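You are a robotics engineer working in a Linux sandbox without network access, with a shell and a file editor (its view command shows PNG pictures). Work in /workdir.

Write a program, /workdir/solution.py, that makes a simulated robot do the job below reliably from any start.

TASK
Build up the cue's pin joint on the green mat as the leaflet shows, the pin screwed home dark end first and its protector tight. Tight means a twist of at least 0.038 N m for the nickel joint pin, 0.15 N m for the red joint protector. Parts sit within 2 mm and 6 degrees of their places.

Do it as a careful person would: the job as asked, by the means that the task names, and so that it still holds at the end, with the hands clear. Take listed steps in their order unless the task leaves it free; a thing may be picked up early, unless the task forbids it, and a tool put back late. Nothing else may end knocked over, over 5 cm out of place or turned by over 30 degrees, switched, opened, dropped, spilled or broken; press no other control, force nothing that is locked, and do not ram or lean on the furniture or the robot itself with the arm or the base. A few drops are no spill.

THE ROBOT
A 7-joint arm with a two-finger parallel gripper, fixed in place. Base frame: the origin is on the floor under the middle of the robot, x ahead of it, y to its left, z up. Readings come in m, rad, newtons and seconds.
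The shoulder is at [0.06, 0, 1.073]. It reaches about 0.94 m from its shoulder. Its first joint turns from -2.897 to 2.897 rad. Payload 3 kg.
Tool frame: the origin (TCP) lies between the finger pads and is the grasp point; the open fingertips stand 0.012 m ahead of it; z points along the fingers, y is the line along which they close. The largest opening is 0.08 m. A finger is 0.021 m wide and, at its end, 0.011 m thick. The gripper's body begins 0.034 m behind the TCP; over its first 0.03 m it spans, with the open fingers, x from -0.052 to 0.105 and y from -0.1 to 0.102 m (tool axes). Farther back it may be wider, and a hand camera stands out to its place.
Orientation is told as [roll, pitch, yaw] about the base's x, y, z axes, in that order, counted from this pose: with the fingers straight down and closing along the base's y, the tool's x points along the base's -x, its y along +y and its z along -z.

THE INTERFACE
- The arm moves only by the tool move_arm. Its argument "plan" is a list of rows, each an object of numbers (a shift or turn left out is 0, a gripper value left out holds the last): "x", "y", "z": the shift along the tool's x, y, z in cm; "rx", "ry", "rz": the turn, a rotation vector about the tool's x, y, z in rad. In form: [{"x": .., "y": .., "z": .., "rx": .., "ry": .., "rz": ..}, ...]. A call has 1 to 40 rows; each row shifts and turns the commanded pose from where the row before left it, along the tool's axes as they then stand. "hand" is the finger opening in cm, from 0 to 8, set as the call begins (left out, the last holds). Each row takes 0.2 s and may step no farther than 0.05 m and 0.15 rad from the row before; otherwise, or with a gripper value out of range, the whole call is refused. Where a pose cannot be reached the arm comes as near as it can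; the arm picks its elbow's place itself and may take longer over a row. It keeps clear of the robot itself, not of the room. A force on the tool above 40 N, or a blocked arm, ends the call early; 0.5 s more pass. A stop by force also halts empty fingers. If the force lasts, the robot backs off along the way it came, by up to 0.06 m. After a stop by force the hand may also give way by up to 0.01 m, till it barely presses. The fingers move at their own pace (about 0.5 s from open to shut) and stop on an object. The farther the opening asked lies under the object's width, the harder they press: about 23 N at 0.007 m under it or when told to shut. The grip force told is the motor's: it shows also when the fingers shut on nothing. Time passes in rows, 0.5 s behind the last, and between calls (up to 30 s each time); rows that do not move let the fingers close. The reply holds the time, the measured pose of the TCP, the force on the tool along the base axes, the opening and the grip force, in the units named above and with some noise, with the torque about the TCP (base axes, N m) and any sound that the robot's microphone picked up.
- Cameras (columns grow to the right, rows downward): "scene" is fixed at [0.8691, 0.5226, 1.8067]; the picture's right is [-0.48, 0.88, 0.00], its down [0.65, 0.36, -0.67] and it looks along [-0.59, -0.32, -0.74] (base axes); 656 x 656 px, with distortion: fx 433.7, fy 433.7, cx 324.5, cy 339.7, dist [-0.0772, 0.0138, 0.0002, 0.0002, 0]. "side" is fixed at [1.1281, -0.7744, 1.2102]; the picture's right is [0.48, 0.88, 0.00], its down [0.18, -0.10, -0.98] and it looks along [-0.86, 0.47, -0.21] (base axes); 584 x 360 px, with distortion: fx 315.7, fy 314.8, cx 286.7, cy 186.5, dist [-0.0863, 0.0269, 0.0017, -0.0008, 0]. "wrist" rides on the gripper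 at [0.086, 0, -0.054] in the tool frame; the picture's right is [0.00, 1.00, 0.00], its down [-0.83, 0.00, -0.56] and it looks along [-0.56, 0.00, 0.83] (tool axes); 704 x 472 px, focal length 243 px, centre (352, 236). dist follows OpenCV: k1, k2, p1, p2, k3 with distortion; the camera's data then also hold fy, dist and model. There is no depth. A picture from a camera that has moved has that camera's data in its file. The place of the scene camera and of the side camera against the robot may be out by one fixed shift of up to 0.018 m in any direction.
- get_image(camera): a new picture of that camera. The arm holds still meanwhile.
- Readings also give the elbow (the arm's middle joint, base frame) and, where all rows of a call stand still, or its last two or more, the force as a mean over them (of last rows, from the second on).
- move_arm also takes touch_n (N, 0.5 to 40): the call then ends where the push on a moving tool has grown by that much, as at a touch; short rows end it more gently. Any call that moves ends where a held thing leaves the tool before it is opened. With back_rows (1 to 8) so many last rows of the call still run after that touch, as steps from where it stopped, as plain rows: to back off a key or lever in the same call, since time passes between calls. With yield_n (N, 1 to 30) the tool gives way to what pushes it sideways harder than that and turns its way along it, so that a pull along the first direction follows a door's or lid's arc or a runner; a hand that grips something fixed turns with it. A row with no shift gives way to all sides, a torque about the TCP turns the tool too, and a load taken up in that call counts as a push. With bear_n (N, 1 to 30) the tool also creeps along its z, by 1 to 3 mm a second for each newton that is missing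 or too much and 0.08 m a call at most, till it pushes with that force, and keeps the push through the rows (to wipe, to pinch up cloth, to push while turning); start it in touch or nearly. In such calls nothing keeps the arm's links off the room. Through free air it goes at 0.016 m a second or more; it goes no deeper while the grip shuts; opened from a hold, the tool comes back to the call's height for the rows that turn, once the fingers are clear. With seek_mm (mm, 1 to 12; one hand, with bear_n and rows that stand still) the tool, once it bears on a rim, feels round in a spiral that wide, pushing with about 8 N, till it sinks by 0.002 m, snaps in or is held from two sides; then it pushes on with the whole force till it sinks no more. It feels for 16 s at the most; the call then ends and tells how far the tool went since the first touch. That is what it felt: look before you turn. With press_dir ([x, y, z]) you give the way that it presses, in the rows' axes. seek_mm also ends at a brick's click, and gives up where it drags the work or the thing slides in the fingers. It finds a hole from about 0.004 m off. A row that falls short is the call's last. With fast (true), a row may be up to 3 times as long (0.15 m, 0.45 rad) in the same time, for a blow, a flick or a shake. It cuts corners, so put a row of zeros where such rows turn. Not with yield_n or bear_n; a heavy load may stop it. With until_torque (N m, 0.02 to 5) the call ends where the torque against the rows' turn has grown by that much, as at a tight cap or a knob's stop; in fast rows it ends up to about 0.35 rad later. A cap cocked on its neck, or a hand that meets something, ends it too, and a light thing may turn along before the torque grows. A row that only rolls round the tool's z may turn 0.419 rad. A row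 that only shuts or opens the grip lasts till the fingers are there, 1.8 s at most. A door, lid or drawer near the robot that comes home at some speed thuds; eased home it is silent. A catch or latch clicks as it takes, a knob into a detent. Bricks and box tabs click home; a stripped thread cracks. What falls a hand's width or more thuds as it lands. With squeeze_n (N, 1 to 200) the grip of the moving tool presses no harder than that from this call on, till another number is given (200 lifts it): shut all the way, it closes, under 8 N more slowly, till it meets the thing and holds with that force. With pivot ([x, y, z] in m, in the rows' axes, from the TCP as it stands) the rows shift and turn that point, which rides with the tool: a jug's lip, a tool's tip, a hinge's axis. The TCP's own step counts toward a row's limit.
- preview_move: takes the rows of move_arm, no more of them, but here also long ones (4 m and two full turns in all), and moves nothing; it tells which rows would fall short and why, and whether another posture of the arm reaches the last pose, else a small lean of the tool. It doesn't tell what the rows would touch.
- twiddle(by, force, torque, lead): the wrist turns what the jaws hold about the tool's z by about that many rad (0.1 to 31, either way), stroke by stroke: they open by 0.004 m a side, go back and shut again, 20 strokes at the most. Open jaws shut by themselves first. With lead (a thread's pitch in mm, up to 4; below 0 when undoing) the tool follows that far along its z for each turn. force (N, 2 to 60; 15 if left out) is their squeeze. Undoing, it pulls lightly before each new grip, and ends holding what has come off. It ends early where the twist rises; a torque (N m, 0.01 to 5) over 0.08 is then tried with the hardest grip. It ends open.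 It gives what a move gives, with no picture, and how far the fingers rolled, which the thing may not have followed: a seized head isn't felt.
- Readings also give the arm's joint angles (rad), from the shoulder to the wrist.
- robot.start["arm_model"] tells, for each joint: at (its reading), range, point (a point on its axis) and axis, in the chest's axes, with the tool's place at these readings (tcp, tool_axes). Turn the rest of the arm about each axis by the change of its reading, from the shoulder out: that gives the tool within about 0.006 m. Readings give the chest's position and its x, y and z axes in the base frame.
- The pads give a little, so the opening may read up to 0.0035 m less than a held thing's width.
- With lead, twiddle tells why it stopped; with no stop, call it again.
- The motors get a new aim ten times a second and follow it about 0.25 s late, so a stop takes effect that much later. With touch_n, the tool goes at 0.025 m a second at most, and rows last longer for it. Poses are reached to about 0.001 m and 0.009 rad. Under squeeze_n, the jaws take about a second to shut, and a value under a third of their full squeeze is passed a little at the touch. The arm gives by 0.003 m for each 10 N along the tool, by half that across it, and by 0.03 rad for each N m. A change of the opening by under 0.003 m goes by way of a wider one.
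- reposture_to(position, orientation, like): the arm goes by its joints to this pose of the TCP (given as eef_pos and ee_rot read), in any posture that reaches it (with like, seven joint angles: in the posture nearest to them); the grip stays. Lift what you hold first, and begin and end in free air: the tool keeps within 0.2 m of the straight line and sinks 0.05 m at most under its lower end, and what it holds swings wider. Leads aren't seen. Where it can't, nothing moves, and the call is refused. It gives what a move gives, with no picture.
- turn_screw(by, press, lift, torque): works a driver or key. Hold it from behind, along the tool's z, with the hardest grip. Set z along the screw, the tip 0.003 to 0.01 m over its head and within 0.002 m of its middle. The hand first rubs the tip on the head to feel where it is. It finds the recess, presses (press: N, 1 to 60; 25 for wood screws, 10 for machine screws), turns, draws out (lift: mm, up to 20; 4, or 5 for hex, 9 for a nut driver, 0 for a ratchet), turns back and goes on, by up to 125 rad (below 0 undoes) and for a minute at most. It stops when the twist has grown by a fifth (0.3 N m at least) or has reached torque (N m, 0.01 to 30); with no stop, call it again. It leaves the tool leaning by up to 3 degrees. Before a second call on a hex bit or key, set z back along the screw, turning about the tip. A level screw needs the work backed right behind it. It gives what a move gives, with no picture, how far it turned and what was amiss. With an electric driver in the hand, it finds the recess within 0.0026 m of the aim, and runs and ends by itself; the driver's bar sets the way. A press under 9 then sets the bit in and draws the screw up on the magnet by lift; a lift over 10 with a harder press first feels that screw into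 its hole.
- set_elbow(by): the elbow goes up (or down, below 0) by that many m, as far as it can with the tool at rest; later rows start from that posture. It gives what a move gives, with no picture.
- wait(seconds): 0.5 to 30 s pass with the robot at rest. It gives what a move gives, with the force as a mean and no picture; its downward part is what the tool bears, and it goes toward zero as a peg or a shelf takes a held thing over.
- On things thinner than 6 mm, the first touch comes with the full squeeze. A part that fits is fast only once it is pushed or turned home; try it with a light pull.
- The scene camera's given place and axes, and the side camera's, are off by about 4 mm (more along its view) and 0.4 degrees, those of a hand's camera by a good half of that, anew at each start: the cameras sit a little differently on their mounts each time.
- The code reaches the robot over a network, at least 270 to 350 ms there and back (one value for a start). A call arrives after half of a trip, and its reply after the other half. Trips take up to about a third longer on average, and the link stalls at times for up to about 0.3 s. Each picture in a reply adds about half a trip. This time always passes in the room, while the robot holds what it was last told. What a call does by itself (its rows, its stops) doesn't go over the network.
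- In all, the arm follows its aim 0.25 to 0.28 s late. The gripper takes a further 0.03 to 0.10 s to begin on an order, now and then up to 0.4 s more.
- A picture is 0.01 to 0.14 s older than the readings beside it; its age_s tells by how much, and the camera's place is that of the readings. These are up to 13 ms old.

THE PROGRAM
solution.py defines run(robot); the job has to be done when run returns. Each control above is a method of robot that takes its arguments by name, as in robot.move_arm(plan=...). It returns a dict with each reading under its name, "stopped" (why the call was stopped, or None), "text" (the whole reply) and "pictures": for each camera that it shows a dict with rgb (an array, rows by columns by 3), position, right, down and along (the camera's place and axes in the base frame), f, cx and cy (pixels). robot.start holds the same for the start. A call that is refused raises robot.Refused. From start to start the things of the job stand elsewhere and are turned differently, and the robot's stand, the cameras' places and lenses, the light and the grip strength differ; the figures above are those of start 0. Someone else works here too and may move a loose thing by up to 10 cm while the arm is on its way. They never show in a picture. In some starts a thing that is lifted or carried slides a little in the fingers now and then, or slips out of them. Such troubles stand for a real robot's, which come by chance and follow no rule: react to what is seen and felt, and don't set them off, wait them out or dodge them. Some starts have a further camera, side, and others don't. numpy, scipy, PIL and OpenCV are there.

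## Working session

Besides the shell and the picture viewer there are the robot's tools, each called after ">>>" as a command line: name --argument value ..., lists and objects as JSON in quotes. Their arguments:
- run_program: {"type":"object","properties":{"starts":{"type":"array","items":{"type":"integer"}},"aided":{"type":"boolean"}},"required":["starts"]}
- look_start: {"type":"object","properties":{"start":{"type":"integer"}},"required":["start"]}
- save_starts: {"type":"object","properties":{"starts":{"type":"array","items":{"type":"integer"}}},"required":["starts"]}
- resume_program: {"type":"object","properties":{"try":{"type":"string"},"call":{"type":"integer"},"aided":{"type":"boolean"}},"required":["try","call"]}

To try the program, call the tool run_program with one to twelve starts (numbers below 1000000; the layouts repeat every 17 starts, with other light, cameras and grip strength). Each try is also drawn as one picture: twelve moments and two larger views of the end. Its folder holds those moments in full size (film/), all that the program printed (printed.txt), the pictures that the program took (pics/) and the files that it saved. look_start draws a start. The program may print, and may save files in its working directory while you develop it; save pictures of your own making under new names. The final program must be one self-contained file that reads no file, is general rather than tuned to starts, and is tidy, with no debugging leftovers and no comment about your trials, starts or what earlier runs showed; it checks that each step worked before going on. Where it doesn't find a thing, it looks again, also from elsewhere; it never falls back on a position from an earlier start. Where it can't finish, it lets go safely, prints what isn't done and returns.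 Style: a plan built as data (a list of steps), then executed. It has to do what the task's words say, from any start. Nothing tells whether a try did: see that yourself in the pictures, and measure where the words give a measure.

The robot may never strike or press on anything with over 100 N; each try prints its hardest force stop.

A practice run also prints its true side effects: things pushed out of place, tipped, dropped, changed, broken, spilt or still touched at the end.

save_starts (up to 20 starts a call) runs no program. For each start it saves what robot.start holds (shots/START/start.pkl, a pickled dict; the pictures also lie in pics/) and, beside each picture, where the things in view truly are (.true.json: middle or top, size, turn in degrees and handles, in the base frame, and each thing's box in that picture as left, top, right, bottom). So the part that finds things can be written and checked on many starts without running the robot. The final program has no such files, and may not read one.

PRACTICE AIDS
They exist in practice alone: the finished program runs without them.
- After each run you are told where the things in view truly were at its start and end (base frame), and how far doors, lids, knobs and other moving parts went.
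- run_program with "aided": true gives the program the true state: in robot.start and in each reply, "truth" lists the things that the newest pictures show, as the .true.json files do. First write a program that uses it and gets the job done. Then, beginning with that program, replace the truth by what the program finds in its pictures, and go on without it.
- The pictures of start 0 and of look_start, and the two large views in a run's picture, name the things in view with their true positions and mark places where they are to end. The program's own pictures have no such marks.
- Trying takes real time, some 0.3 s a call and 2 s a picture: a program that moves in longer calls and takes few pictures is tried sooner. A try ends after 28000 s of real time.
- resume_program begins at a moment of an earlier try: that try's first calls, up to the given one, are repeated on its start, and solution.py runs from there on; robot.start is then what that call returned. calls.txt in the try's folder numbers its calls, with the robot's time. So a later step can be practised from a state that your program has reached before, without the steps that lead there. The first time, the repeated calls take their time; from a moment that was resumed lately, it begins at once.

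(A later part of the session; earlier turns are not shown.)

View /workdir/v/scene_a.png

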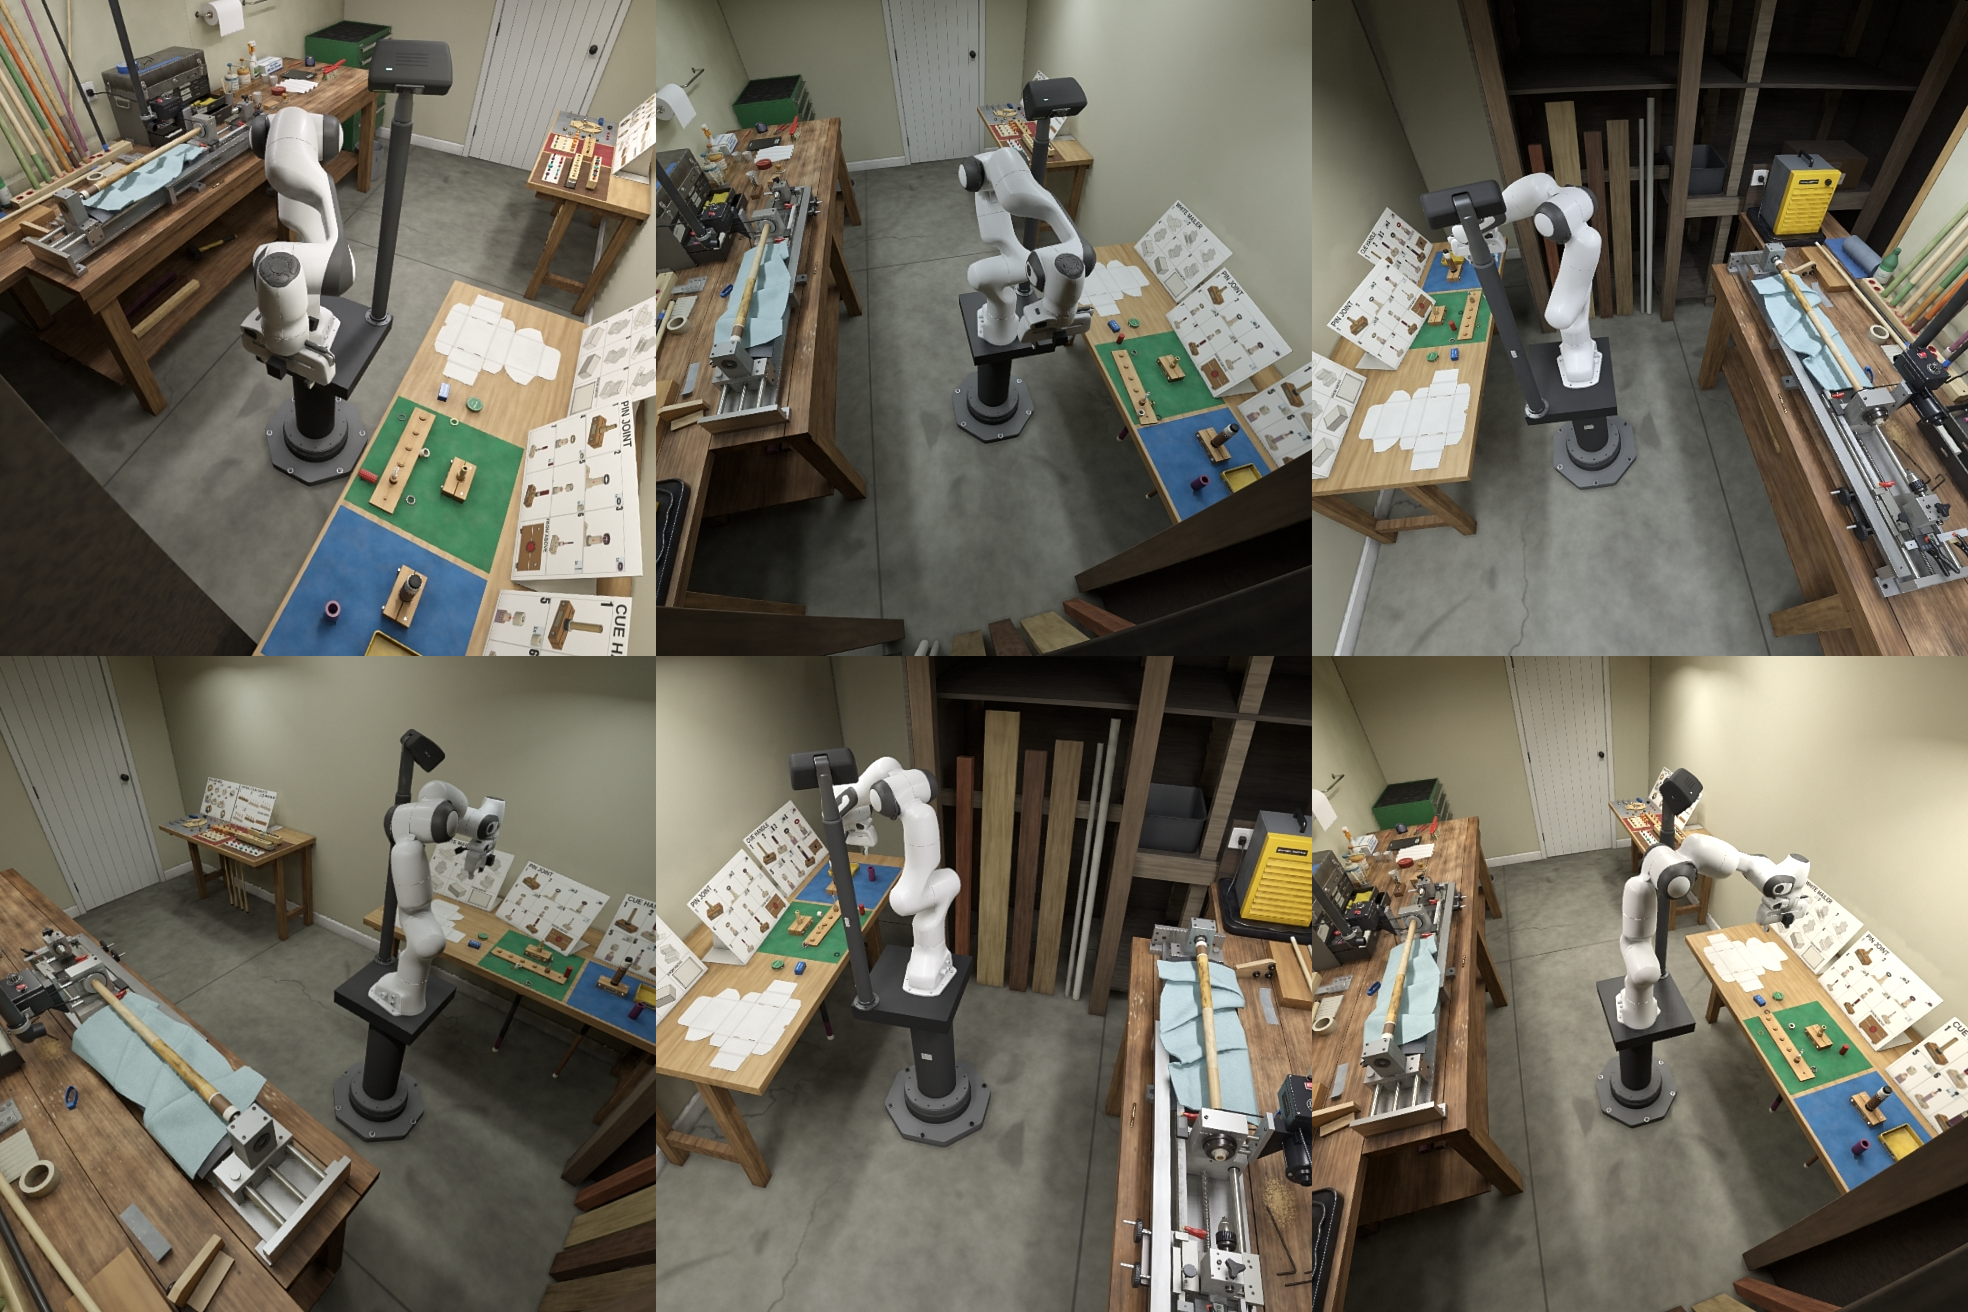

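View /workdir/v/wrist_a.png

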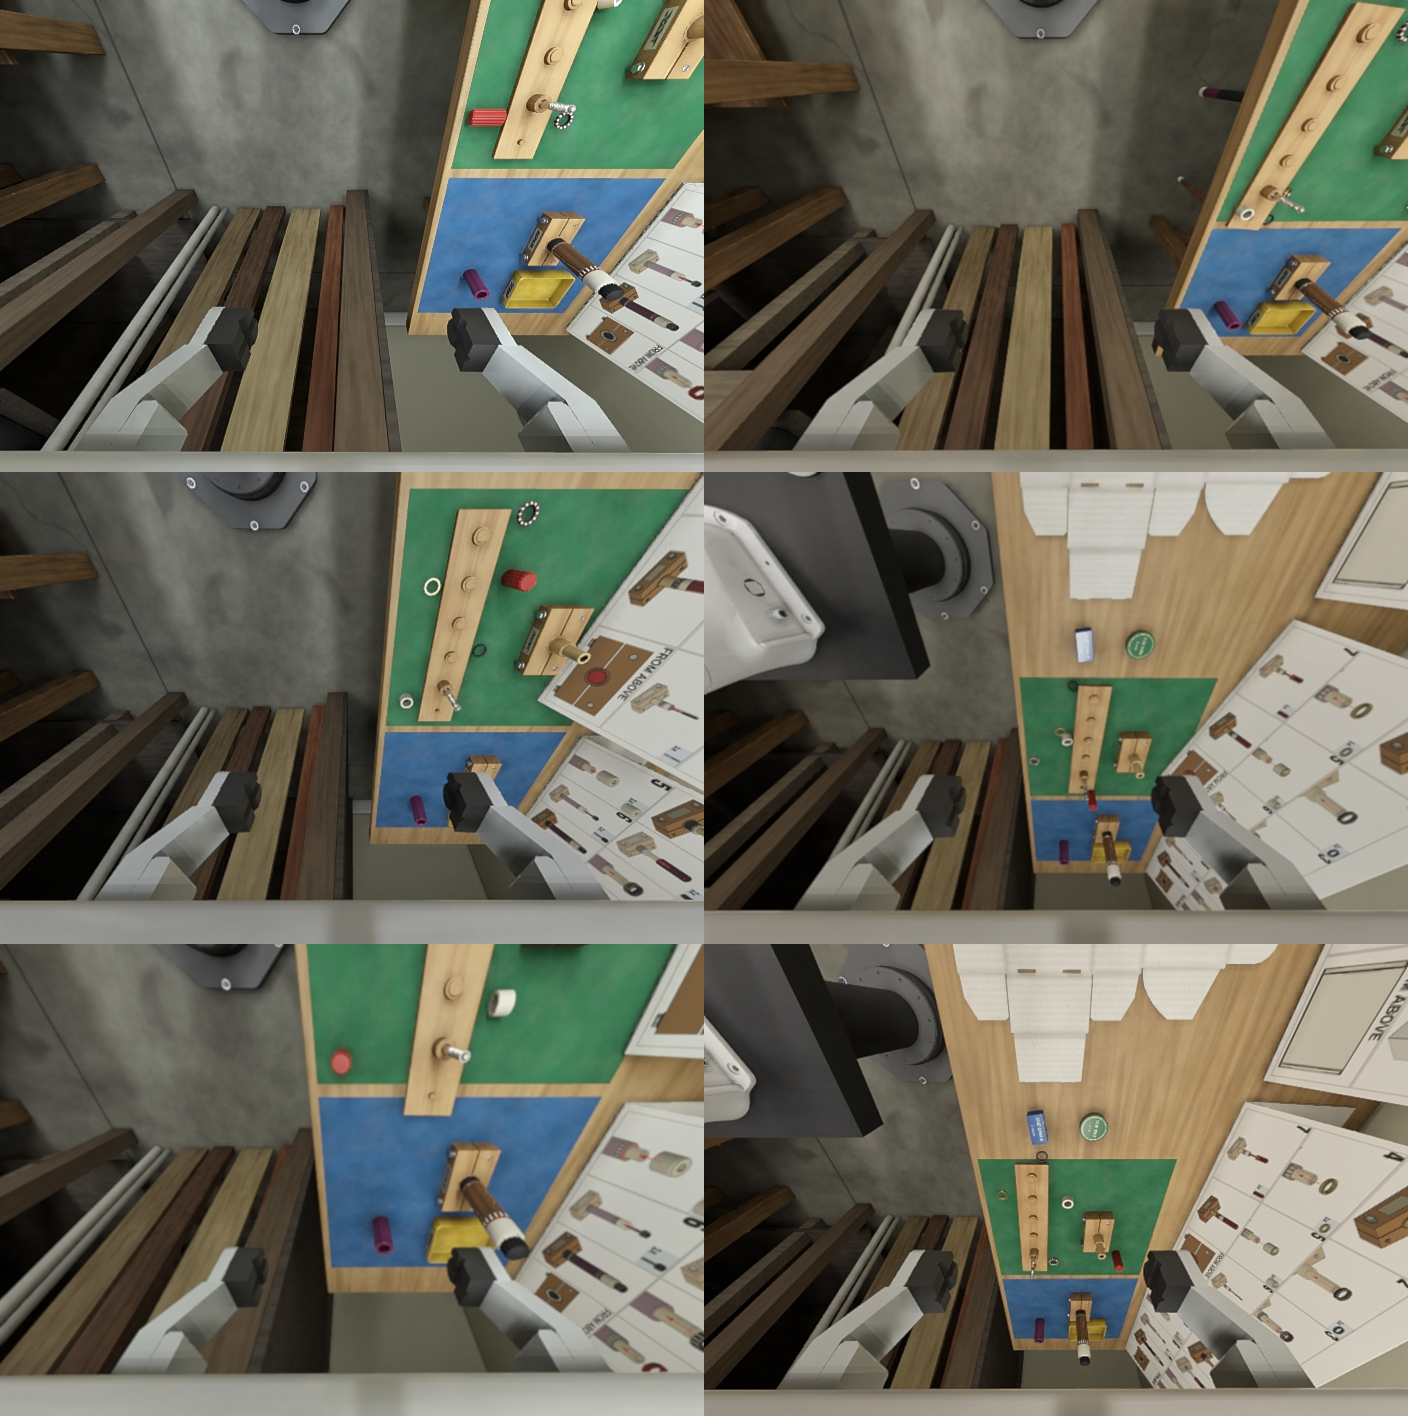

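```bash
cd /workdir; cat > lib0.py <<'E'
import numpy as np, cv2, pickle
from scipy.spatial.transform import Rotation as Rot
R0=np.diag([-1.,1.,-1.])
def rot_of(rpy): return Rot.from_euler('xyz',rpy).as_matrix()@R0
def down(yaw): return rot_of([0,0,yaw])
class Arm:
    def __init__(s,robot):
        s.r=robot; s.last=robot.start; s.p=np.array(s.last['eef_pos']); s.R=rot_of(s.last['ee_rot'])
    def rows(s,p,R,step=0.045,ang=0.14):
        rv=Rot.from_matrix(s.R.T@R).as_rotvec(); d=np.array(p)-s.p
        n=max(1,int(np.ceil(max(np.linalg.norm(d)/step,np.linalg.norm(rv)/ang))))
        out=[]; Rk=s.R
        for k in range(n):
            l=Rk.T@d/n*100
            out.append(dict(x=l[0],y=l[1],z=l[2],rx=rv[0]/n,ry=rv[1]/n,rz=rv[2]/n))
            Rk=Rk@Rot.from_rotvec(rv/n).as_matrix()
        return [{k:float(v) for k,v in r.items()} for r in out]
    def go(s,p,R=None,step=0.045,**kw):
        R=s.R if R is None else R
        s.last=s.r.move_arm(plan=s.rows(p,R,step),**kw)
        s.p=np.array(p,float); s.R=R
        print('go',np.round(p,4),'->',s.last['text'].replace('\n',' | '), list(s.last.get('pictures',{})))
        return s.last
E
cat > solution.py <<'E'
import sys; sys.path.insert(0,'/workdir')
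E
cat lib0.py >> solution.py; cat >> solution.py <<'E'
def run(robot):
    a=Arm(robot)
    print(list(robot.start.keys())); print(robot.start.get('arm_model'))
    print(robot.start.get('truth'))
    a.go([0.3,0.42,1.05],down(np.pi/2))
    robot.get_image(camera='wrist')
    a.go([0.27,0.55,1.02],down(np.pi/2))
    robot.get_image(camera='wrist')
    a.go([0.27,0.66,1.0],down(np.pi/2))
    robot.get_image(camera='wrist')
    a.go([0.27,0.55,0.92],down(np.pi/2))
    robot.get_image(camera='wrist')
    a.go([0.37,0.47,0.88],down(np.pi/2))
    r=robot.get_image(camera='wrist')
    print(r['text'], r.keys())
E

```

```text
(no output)
```

>>> run_program --starts '[0]' --aided true

```text
start 0: the program ran to its end; ended at 12 s after 10 calls; force stops 0; side effects: none; picture: runs/002_start0/film.png
truly, at the start (base frame, m): black joint ring middle [0.177, 0.398, 0.742], turned -114.0 degrees; purple stitch ring middle [0.395, 0.512, 0.743], turned 178.0 degrees; brass joint ring middle [0.119, 0.538, 0.742], turned 170.0 degrees; cream joint collar middle [0.259, 0.496, 0.753], turned 34.0 degrees; nickel joint pin middle [0.371, 0.453, 0.788], turned 0.0 degrees; red joint protector middle [0.391, 0.389, 0.751], turned -180.0 degrees
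truly, at the end (base frame, m): black joint ring middle [0.177, 0.398, 0.742], turned -114.0 degrees; purple stitch ring middle [0.395, 0.512, 0.743], turned 178.0 degrees; brass joint ring middle [0.119, 0.538, 0.742], turned 170.0 degrees; cream joint collar middle [0.259, 0.496, 0.753], turned 34.0 degrees; nickel joint pin middle [0.371, 0.453, 0.788], turned 0.0 degrees; red joint protector middle [0.391, 0.389, 0.751], turned -180.0 degrees; joint parts board middle [0.29, 0.453, 0.755], turned 0.0 degrees; screw-in bumper middle [0.61, 0.583, 0.875], turned 0.0 degrees; cream butt cap middle [0.61, 0.583, 0.872], turned 0.0 degrees; red trim ring middle [0.61, 0.583, 0.858], turned 0.0 degrees; black stitch ring middle [0.61, 0.583, 0.853], turned 0.0 degrees; cracked sleeve middle [0.61, 0.583, 0.818], turned 0.0 degrees; blue chalk box middle [0.04, 0.478, 0.751], turned 8.0 degrees; sleeve middle [0.715, 0.458, 0.772], turned 0.0 degrees; green tip tin middle [0.04, 0.573, 0.748], turned -6.0 degrees; pin joint leaflet middle [0.247, 0.857, 0.873], turned 7.0 degrees
truly, parts that move: white mailer right inner wall turns from 90 (shut) to 0 (open) degrees: 0 at the start, 0 to 0 on the way, 0 at the end; white mailer right wall top turns from 90 (shut) to 0 (open) degrees: 0 at the start, 0 to 0 on the way, 0 at the end; white mailer right outer wall turns from 90 (shut) to 0 (open) degrees: -0 at the start, -0 to -0 on the way, -0 at the end
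z': [0.738, 0.764]}]
go [0.3  0.42 1.05] -> time_s: 3.2 | eef_pos: [0.3003, 0.4223, 1.0505] | ee_rot: [0.001, 0.003, 1.574] | ft_force: [0.0, -0.5, -0.3] | torque: [0.0, -0.05, 0.0] | grip_width: 0.0801 | grasp_force: 0.1 | joint angles: [0.89, -0.161, 0.159, 2.306, 0.03, 0.998, -0.543] | elbow: [0.0665, 0.0341, 1.3995] | joints allow a turn about the tool's z of: [2.618, -3.142] | chest position: [-0.0009, -0.0007, 1.0721] | chest axes: [[1.0, 0.0, 0.0], [0.0, 1.0, 0.0], [0.0, 0.0, 1.0]] []
go [0.27 0.55 1.02] -> time_s: 5.4 | eef_pos: [0.27, 0.5504, 1.0222] | ee_rot: [0.001, 0.005, 1.568] | ft_force: [-0.1, -0.2, -0.4] | torque: [0.0, 0.01, -0.03] | grip_width: 0.0801 | grasp_force: 0.0 | joint angles: [0.962, 0.18, 0.257, 1.976, -0.054, 0.998, -0.326] | elbow: [0.1178, 0.1268, 1.3715] | joints allow a turn about the tool's z of: [2.443, -3.316] | chest position: [-0.0009, -0.0006, 1.0721] | chest axes: [[1.0, 0.0, 0.0], [0.0, 1.0, -0.0001], [0.0, 0.0001, 1.0]] []
go [0.27 0.66 1.  ] -> time_s: 7.4 | eef_pos: [0.2706, 0.6614, 0.999] | ee_rot: [0.001, 0.005, 1.568] | ft_force: [0.4, -0.3, -0.2] | torque: [-0.01, 0.05, -0.01] | grip_width: 0.0801 | grasp_force: 0.1 | joint angles: [1.082, 0.524, 0.225, 1.527, -0.124, 1.112, -0.236] | elbow: [0.1499, 0.2096, 1.3071] | joints allow a turn about the tool's z of: [2.443, -3.665] | chest position: [-0.001, -0.0007, 1.0721] | chest axes: [[1.0, 0.0, 0.0001], [0.0, 1.0, 0.0], [-0.0001, 0.0, 1.0]] []
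go [0.27 0.55 0.92] -> time_s: 9.6 | eef_pos: [0.272, 0.5503, 0.9199] | ee_rot: [0.002, -0.001, 1.57] | ft_force: [-0.1, 0.0, -0.1] | torque: [-0.02, -0.01, -0.01] | grip_width: 0.0801 | grasp_force: 0.0 | joint angles: [0.983, 0.323, 0.229, 2.065, -0.101, 0.766, -0.298] | elbow: [0.1419, 0.1578, 1.3472] | joints allow a turn about the tool's z of: [2.443, -3.84] | chest position: [-0.0009, -0.0006, 1.0721] | chest axes: [[1.0, 0.0, 0.0], [0.0, 1.0, -0.0001], [0.0, 0.0001, 1.0]] []
go [0.37 0.47 0.88] -> time_s: 11.7 | eef_pos: [0.3711, 0.471, 0.8788] | ee_rot: [0.004, 0.001, 1.571] | ft_force: [-1.5, 0.3, 0.9] | torque: [0.0, -0.02, -0.02] | grip_width: 0.0801 | grasp_force: 0.1 | joint angles: [0.812, 0.335, 0.171, 2.168, -0.087, 0.648, -0.527] | elbow: [0.1735, 0.1438, 1.3448] | joints allow a turn about the tool's z of: [3.316, -3.665] | chest position: [-0.0009, -0.0007, 1.0721] | chest axes: [[1.0, 0.0, 0.0], [0.0, 1.0, 0.0], [0.0, 0.0, 1.0]] []
taken dict_keys(['stopped', 'text', 'taken', 'truth', 'pictures'])
```

```bash
cd /workdir; ls runs/002_start0 runs/002_start0/pics; cat runs/002_start0/calls.txt | cut -c1-200; head -c 600 runs/002_start0/printed.txt
```

```text
runs/002_start0:
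calls.txt
film
film.png
pics
printed.txt
solution.py

runs/002_start0/pics:
000_scene.json
000_scene.png
000_side.json
000_side.png
000_wrist.json
000_wrist.png
002_wrist.json
002_wrist.png
005_wrist.json
005_wrist.png
007_wrist.json
007_wrist.png
009_wrist.json
009_wrist.png
012_wrist.json
012_wrist.png
1 3.2 s move_arm
2 3.6 s get_image
3 5.4 s move_arm
4 5.8 s get_image
5 7.4 s move_arm
6 7.8 s get_image
7 9.6 s move_arm
8 10.0 s get_image
9 11.7 s move_arm
10 12.0 s get_image
['stopped', 'text', 'time_s', 'eef_pos', 'ee_rot', 'ft_force', 'torque', 'grip_width', 'grasp_force', 'joint angles', 'elbow', 'chest position', 'chest axes', 'truth', 'pictures', 'arm_model']
{'at': [0.48189, -0.45832, 0.0082, 2.46894, 0.00401, 1.13097, 0.48764], 'range': [[-2.86234, 2.86234], [-1.72788, 1.72788], [-2.86234, 2.86234], [0.10472, 3.03687], [-2.86234, 2.86234], [-0.57596, 3.12414], [-3.64774, 2.07694]], 'point': [[0.06, 0.0, 0.0], [0.06, 0.0, 0.0], [-0.0639, -0.0648, 0.2834], [0.0013, -0.0299, 0.3199], [0.3392, 0.1496, 0.2311], [0.3392, 0.1496, 0.2311], [0.417, 0.1908, 0.1241]],
```

```bash
cd /workdir; cat > mont.py <<'E'
import sys, cv2, numpy as np
def mont(files,out,cols=2,scale=1.0,crop=None):
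    ims=[cv2.imread(f) if isinstance(f,str) else f for f in files]
    if crop: ims=[i[crop[1]:crop[3],crop[0]:crop[2]] for i in ims]
    ims=[cv2.resize(i,None,fx=scale,fy=scale,interpolation=cv2.INTER_CUBIC if scale>1 else cv2.INTER_AREA) for i in ims]
    h=max(i.shape[0] for i in ims); w=max(i.shape[1] for i in ims)
    ims=[cv2.copyMakeBorder(i,0,h-i.shape[0],0,w-i.shape[1],cv2.BORDER_CONSTANT) for i in ims]
    while len(ims)%cols: ims.append(ims[0]*0)
    cv2.imwrite(out,np.vstack([np.hstack(ims[i:i+cols]) for i in range(0,len(ims),cols)]))
if __name__=='__main__':
    mont(sys.argv[4:],sys.argv[1],int(sys.argv[2]),float(sys.argv[3]))
E
cd runs/002_start0/pics; python3 ../../../mont.py /workdir/v/m.png 2 1 002_wrist.png 005_wrist.png 009_wrist.png 012_wrist.png;  python3 ../../../mont.py /workdir/v/m2.png 1 2 007_wrist.png
```

```text
(no output)
```

View /workdir/v/m.png

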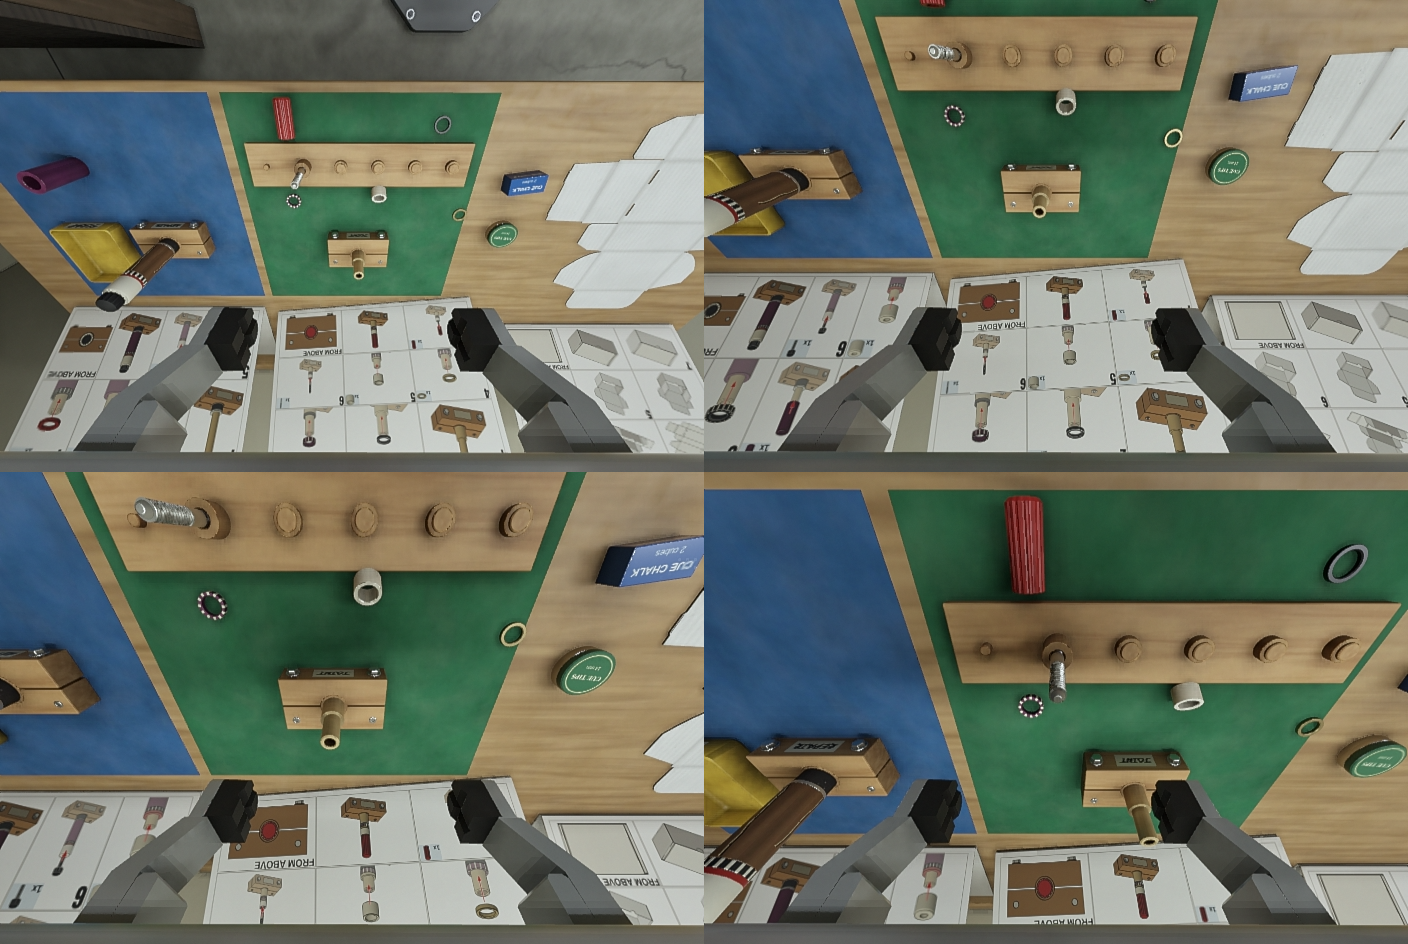

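View /workdir/v/m2.png

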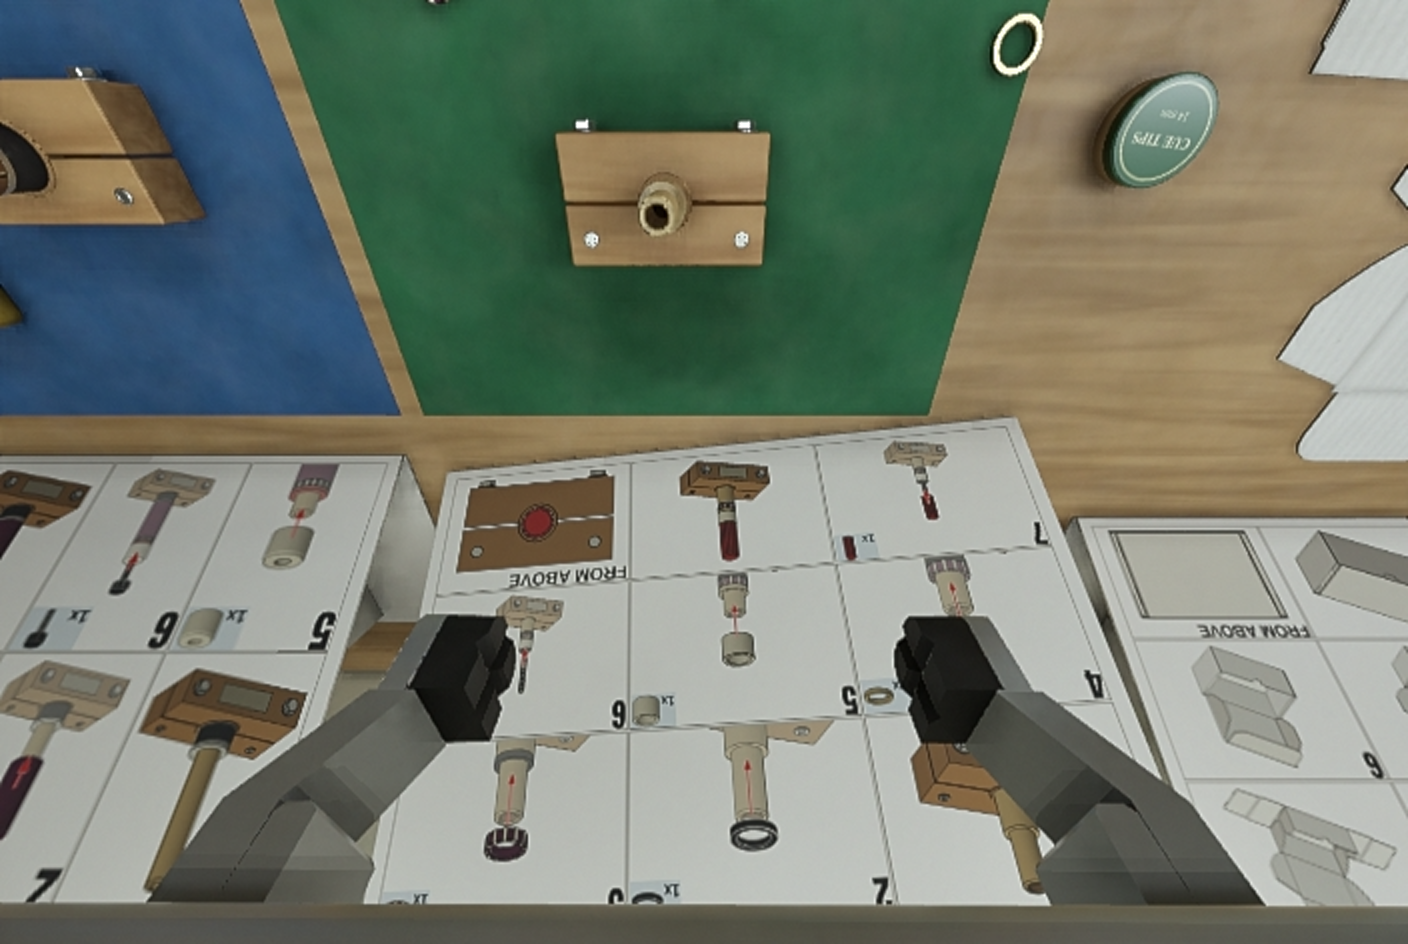

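```bash
cd /workdir; cat >> lib0.py <<'E'
CAM=np.array([0.086,0,-0.054])
def tilt(yaw,t):
    # tool z leans by t toward the heading yaw (the way the camera looks)
    return down(yaw)@Rot.from_rotvec([0,-t,0]).as_matrix()
def cam_at(a,c,R):
    a.go(np.array(c)-R@CAM,R); return a.r.get_image(camera='wrist')
E
cat lib0.py > solution.py; cat >> solution.py <<'E'
def run(robot):
    a=Arm(robot)
    Y=np.pi/2
    a.go([0.3,0.5,1.05],down(Y))
    cam_at(a,[0.26,0.66,1.02],tilt(Y+0.12,0.6))
    cam_at(a,[0.36,0.72,0.94],tilt(Y+0.12,0.6))
    cam_at(a,[0.16,0.70,0.90],tilt(Y+0.12,0.6))
    a.go([0.27,0.6,1.0],down(Y))
    cam_at(a,[0.275,0.60,0.93],tilt(Y,0))
    cam_at(a,[0.275,0.53,0.86],tilt(Y,0.5))
    a.go([0.3,0.5,1.0],down(Y))
    cam_at(a,[0.371,0.38,0.86],tilt(Y,0.7))
    a.go([0.3,0.5,1.0],down(Y))
    cam_at(a,[0.259,0.50,0.84],tilt(Y,0))
    a.go([0.3,0.5,1.0],down(Y))
    cam_at(a,[0.41,0.29,0.84],tilt(Y,0.3))
E

```

```text
(no output)
```

>>> run_program --starts '[0]' --aided true

```text
start 0: the program ran to its end; ended at 32 s after 21 calls; force stops 1, the hardest at 40 N; side effects: none; picture: runs/003_start0/film.png
truly, at the start (base frame, m): black joint ring middle [0.177, 0.398, 0.742], turned -114.0 degrees; purple stitch ring middle [0.395, 0.512, 0.743], turned 178.0 degrees; brass joint ring middle [0.119, 0.538, 0.742], turned 170.0 degrees; cream joint collar middle [0.259, 0.496, 0.753], turned 34.0 degrees; nickel joint pin middle [0.371, 0.453, 0.788], turned 0.0 degrees; red joint protector middle [0.391, 0.389, 0.751], turned -180.0 degrees
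truly, at the end (base frame, m): black joint ring middle [0.177, 0.398, 0.742], turned -114.0 degrees; purple stitch ring middle [0.395, 0.512, 0.743], turned 178.0 degrees; brass joint ring middle [0.119, 0.538, 0.742], turned 170.0 degrees; cream joint collar middle [0.259, 0.496, 0.753], turned 34.0 degrees; nickel joint pin middle [0.371, 0.453, 0.788], turned 0.0 degrees; red joint protector middle [0.391, 0.389, 0.751], turned -180.0 degrees; joint parts board middle [0.29, 0.453, 0.755], turned 0.0 degrees; cracked sleeve middle [0.61, 0.583, 0.818], turned 0.0 degrees; cream butt cap middle [0.61, 0.583, 0.872], turned 0.0 degrees; screw-in bumper middle [0.61, 0.583, 0.875], turned 0.0 degrees; sleeve middle [0.715, 0.458, 0.772], turned 0.0 degrees; blue chalk box middle [0.04, 0.478, 0.751], turned 8.0 degrees; scrap tray middle [0.75, 0.613, 0.754], turned 0.0 degrees; green tip tin middle [0.04, 0.573, 0.748], turned -6.0 degrees
truly, parts that move: white mailer right lid wing turns from 90 (shut) to 0 (open) degrees: 0 at the start, 0 to 0 on the way, 0 at the end; white mailer right back ear turns from 90 (shut) to 0 (open) degrees: 0 at the start, 0 to 0 on the way, 0 at the end; white mailer right inner wall turns from 90 (shut) to 0 (open) degrees: 0 at the start, 0 to 0 on the way, 0 at the end; white mailer right wall top turns from 90 (shut) to 0 (open) degrees: 0 at the start, 0 to 0 on the way, 0 at the end; white mailer tuck flap turns from 90 (shut) to 0 (open) degrees: -0 at the start, -0 to -0 on the way, -0 at the end; white mailer right outer wall turns from 90 (shut) to 0 (open) degrees: -0 at the start, -0 to -0 on the way, -0 at the end
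0.459, 0.794, 2.232, 1.614, 0.082, -2.246] | elbow: [0.2288, 0.1072, 1.3356] | joints allow a turn about the tool's z of: [4.189, -5.585] | chest position: [-0.0008, -0.0007, 1.0721] | chest axes: [[1.0, -0.0001, -0.0001], [0.0001, 1.0, 0.0], [0.0001, 0.0, 1.0]] []
go [0.3 0.5 1. ] -> time_s: 24.2 | eef_pos: [0.3031, 0.4999, 1.0001] | ee_rot: [-0.007, 0.0, 1.571] | ft_force: [-0.4, -0.1, -0.3] | torque: [0.0, -0.04, 0.0] | grip_width: 0.0801 | grasp_force: 0.0 | joint angles: [0.974, 0.103, 0.152, 2.135, -0.028, 0.902, -0.429] | elbow: [0.1119, 0.1024, 1.3813] | joints allow a turn about the tool's z of: [2.443, -3.142] | chest position: [-0.001, -0.0008, 1.0721] | chest axes: [[1.0, 0.0, 0.0001], [0.0, 1.0, 0.0], [-0.0001, 0.0, 1.0]] []
go [0.259 0.586 0.786] -> time_s: 26.6 | eef_pos: [0.2615, 0.5851, 0.7883] | ee_rot: [-0.005, 0.009, 1.571] | ft_force: [-0.1, 0.8, -0.1] | torque: [-0.03, 0.03, -0.03] | grip_width: 0.0801 | grasp_force: 0.0 | joint angles: [1.127, 0.649, 0.113, 1.929, -0.136, 0.576, -0.239] | elbow: [0.1635, 0.2377, 1.2759] | joints allow a turn about the tool's z of: [2.967, -3.84] | chest position: [-0.0009, -0.0006, 1.0721] | chest axes: [[1.0, 0.0, 0.0], [0.0, 1.0, -0.0001], [0.0, 0.0001, 1.0]] | stops so far: 1, the hardest at 40 N | stopped in row 6: the force on the tool passed its limit at 40 N (the readings are from after the stop); the commanded pose is now the measured one []
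go [0.3 0.5 1. ] -> time_s: 29.2 | eef_pos: [0.3013, 0.501, 1.0038] | ee_rot: [-0.002, 0.005, 1.57] | ft_force: [-0.3, 1.0, 0.2] | torque: [-0.02, 0.01, -0.02] | grip_width: 0.0801 | grasp_force: 0.2 | joint angles: [0.958, 0.099, 0.166, 2.126, -0.026, 0.92, -0.431] | elbow: [0.1125, 0.0999, 1.3777] | joints allow a turn about the tool's z of: [2.443, -3.142] | chest position: [-0.0008, -0.0006, 1.0721] | chest axes: [[1.0, 0.0, -0.0001], [0.0, 1.0, -0.0001], [0.0001, 0.0001, 1.0]] | stops so far: 1, the hardest at 40 N []
go [0.41   0.3881 0.8138] -> time_s: 31.4 | eef_pos: [0.4131, 0.3873, 0.8197] | ee_rot: [-0.002, -0.287, 1.572] | ft_force: [-0.8, 0.5, -0.7] | torque: [-0.04, -0.02, -0.01] | grip_width: 0.0801 | grasp_force: 0.0 | joint angles: [0.564, 0.38, 0.286, 2.409, 0.531, 0.178, -1.267] | elbow: [0.2112, 0.1221, 1.3358] | joints allow a turn about the tool's z of: [3.665, -3.665] | chest position: [-0.0009, -0.0007, 1.0721] | chest axes: [[1.0, -0.0001, 0.0001], [0.0001, 1.0, 0.0], [-0.0001, 0.0, 1.0]] | stops so far: 1, the hardest at 40 N []
```

```bash
cd /workdir; cd runs/003_start0/pics; ls *wrist.png; F=($(ls *wrist.png)); python3 - <<E
import sys; sys.path.insert(0,'/workdir')
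from mont import *
F="${F[@]}".split()
mont([cv2.imread(f)[::-1,::-1] for f in F[1:4]],'/workdir/v/m.png',2,1.35)
mont(F[4:],'/workdir/v/m2.png',2,1.3,crop=(0,0,704,380))
E
```

```text
000_wrist.png
004_wrist.png
006_wrist.png
008_wrist.png
012_wrist.png
014_wrist.png
018_wrist.png
022_wrist.png
025_wrist.png
```

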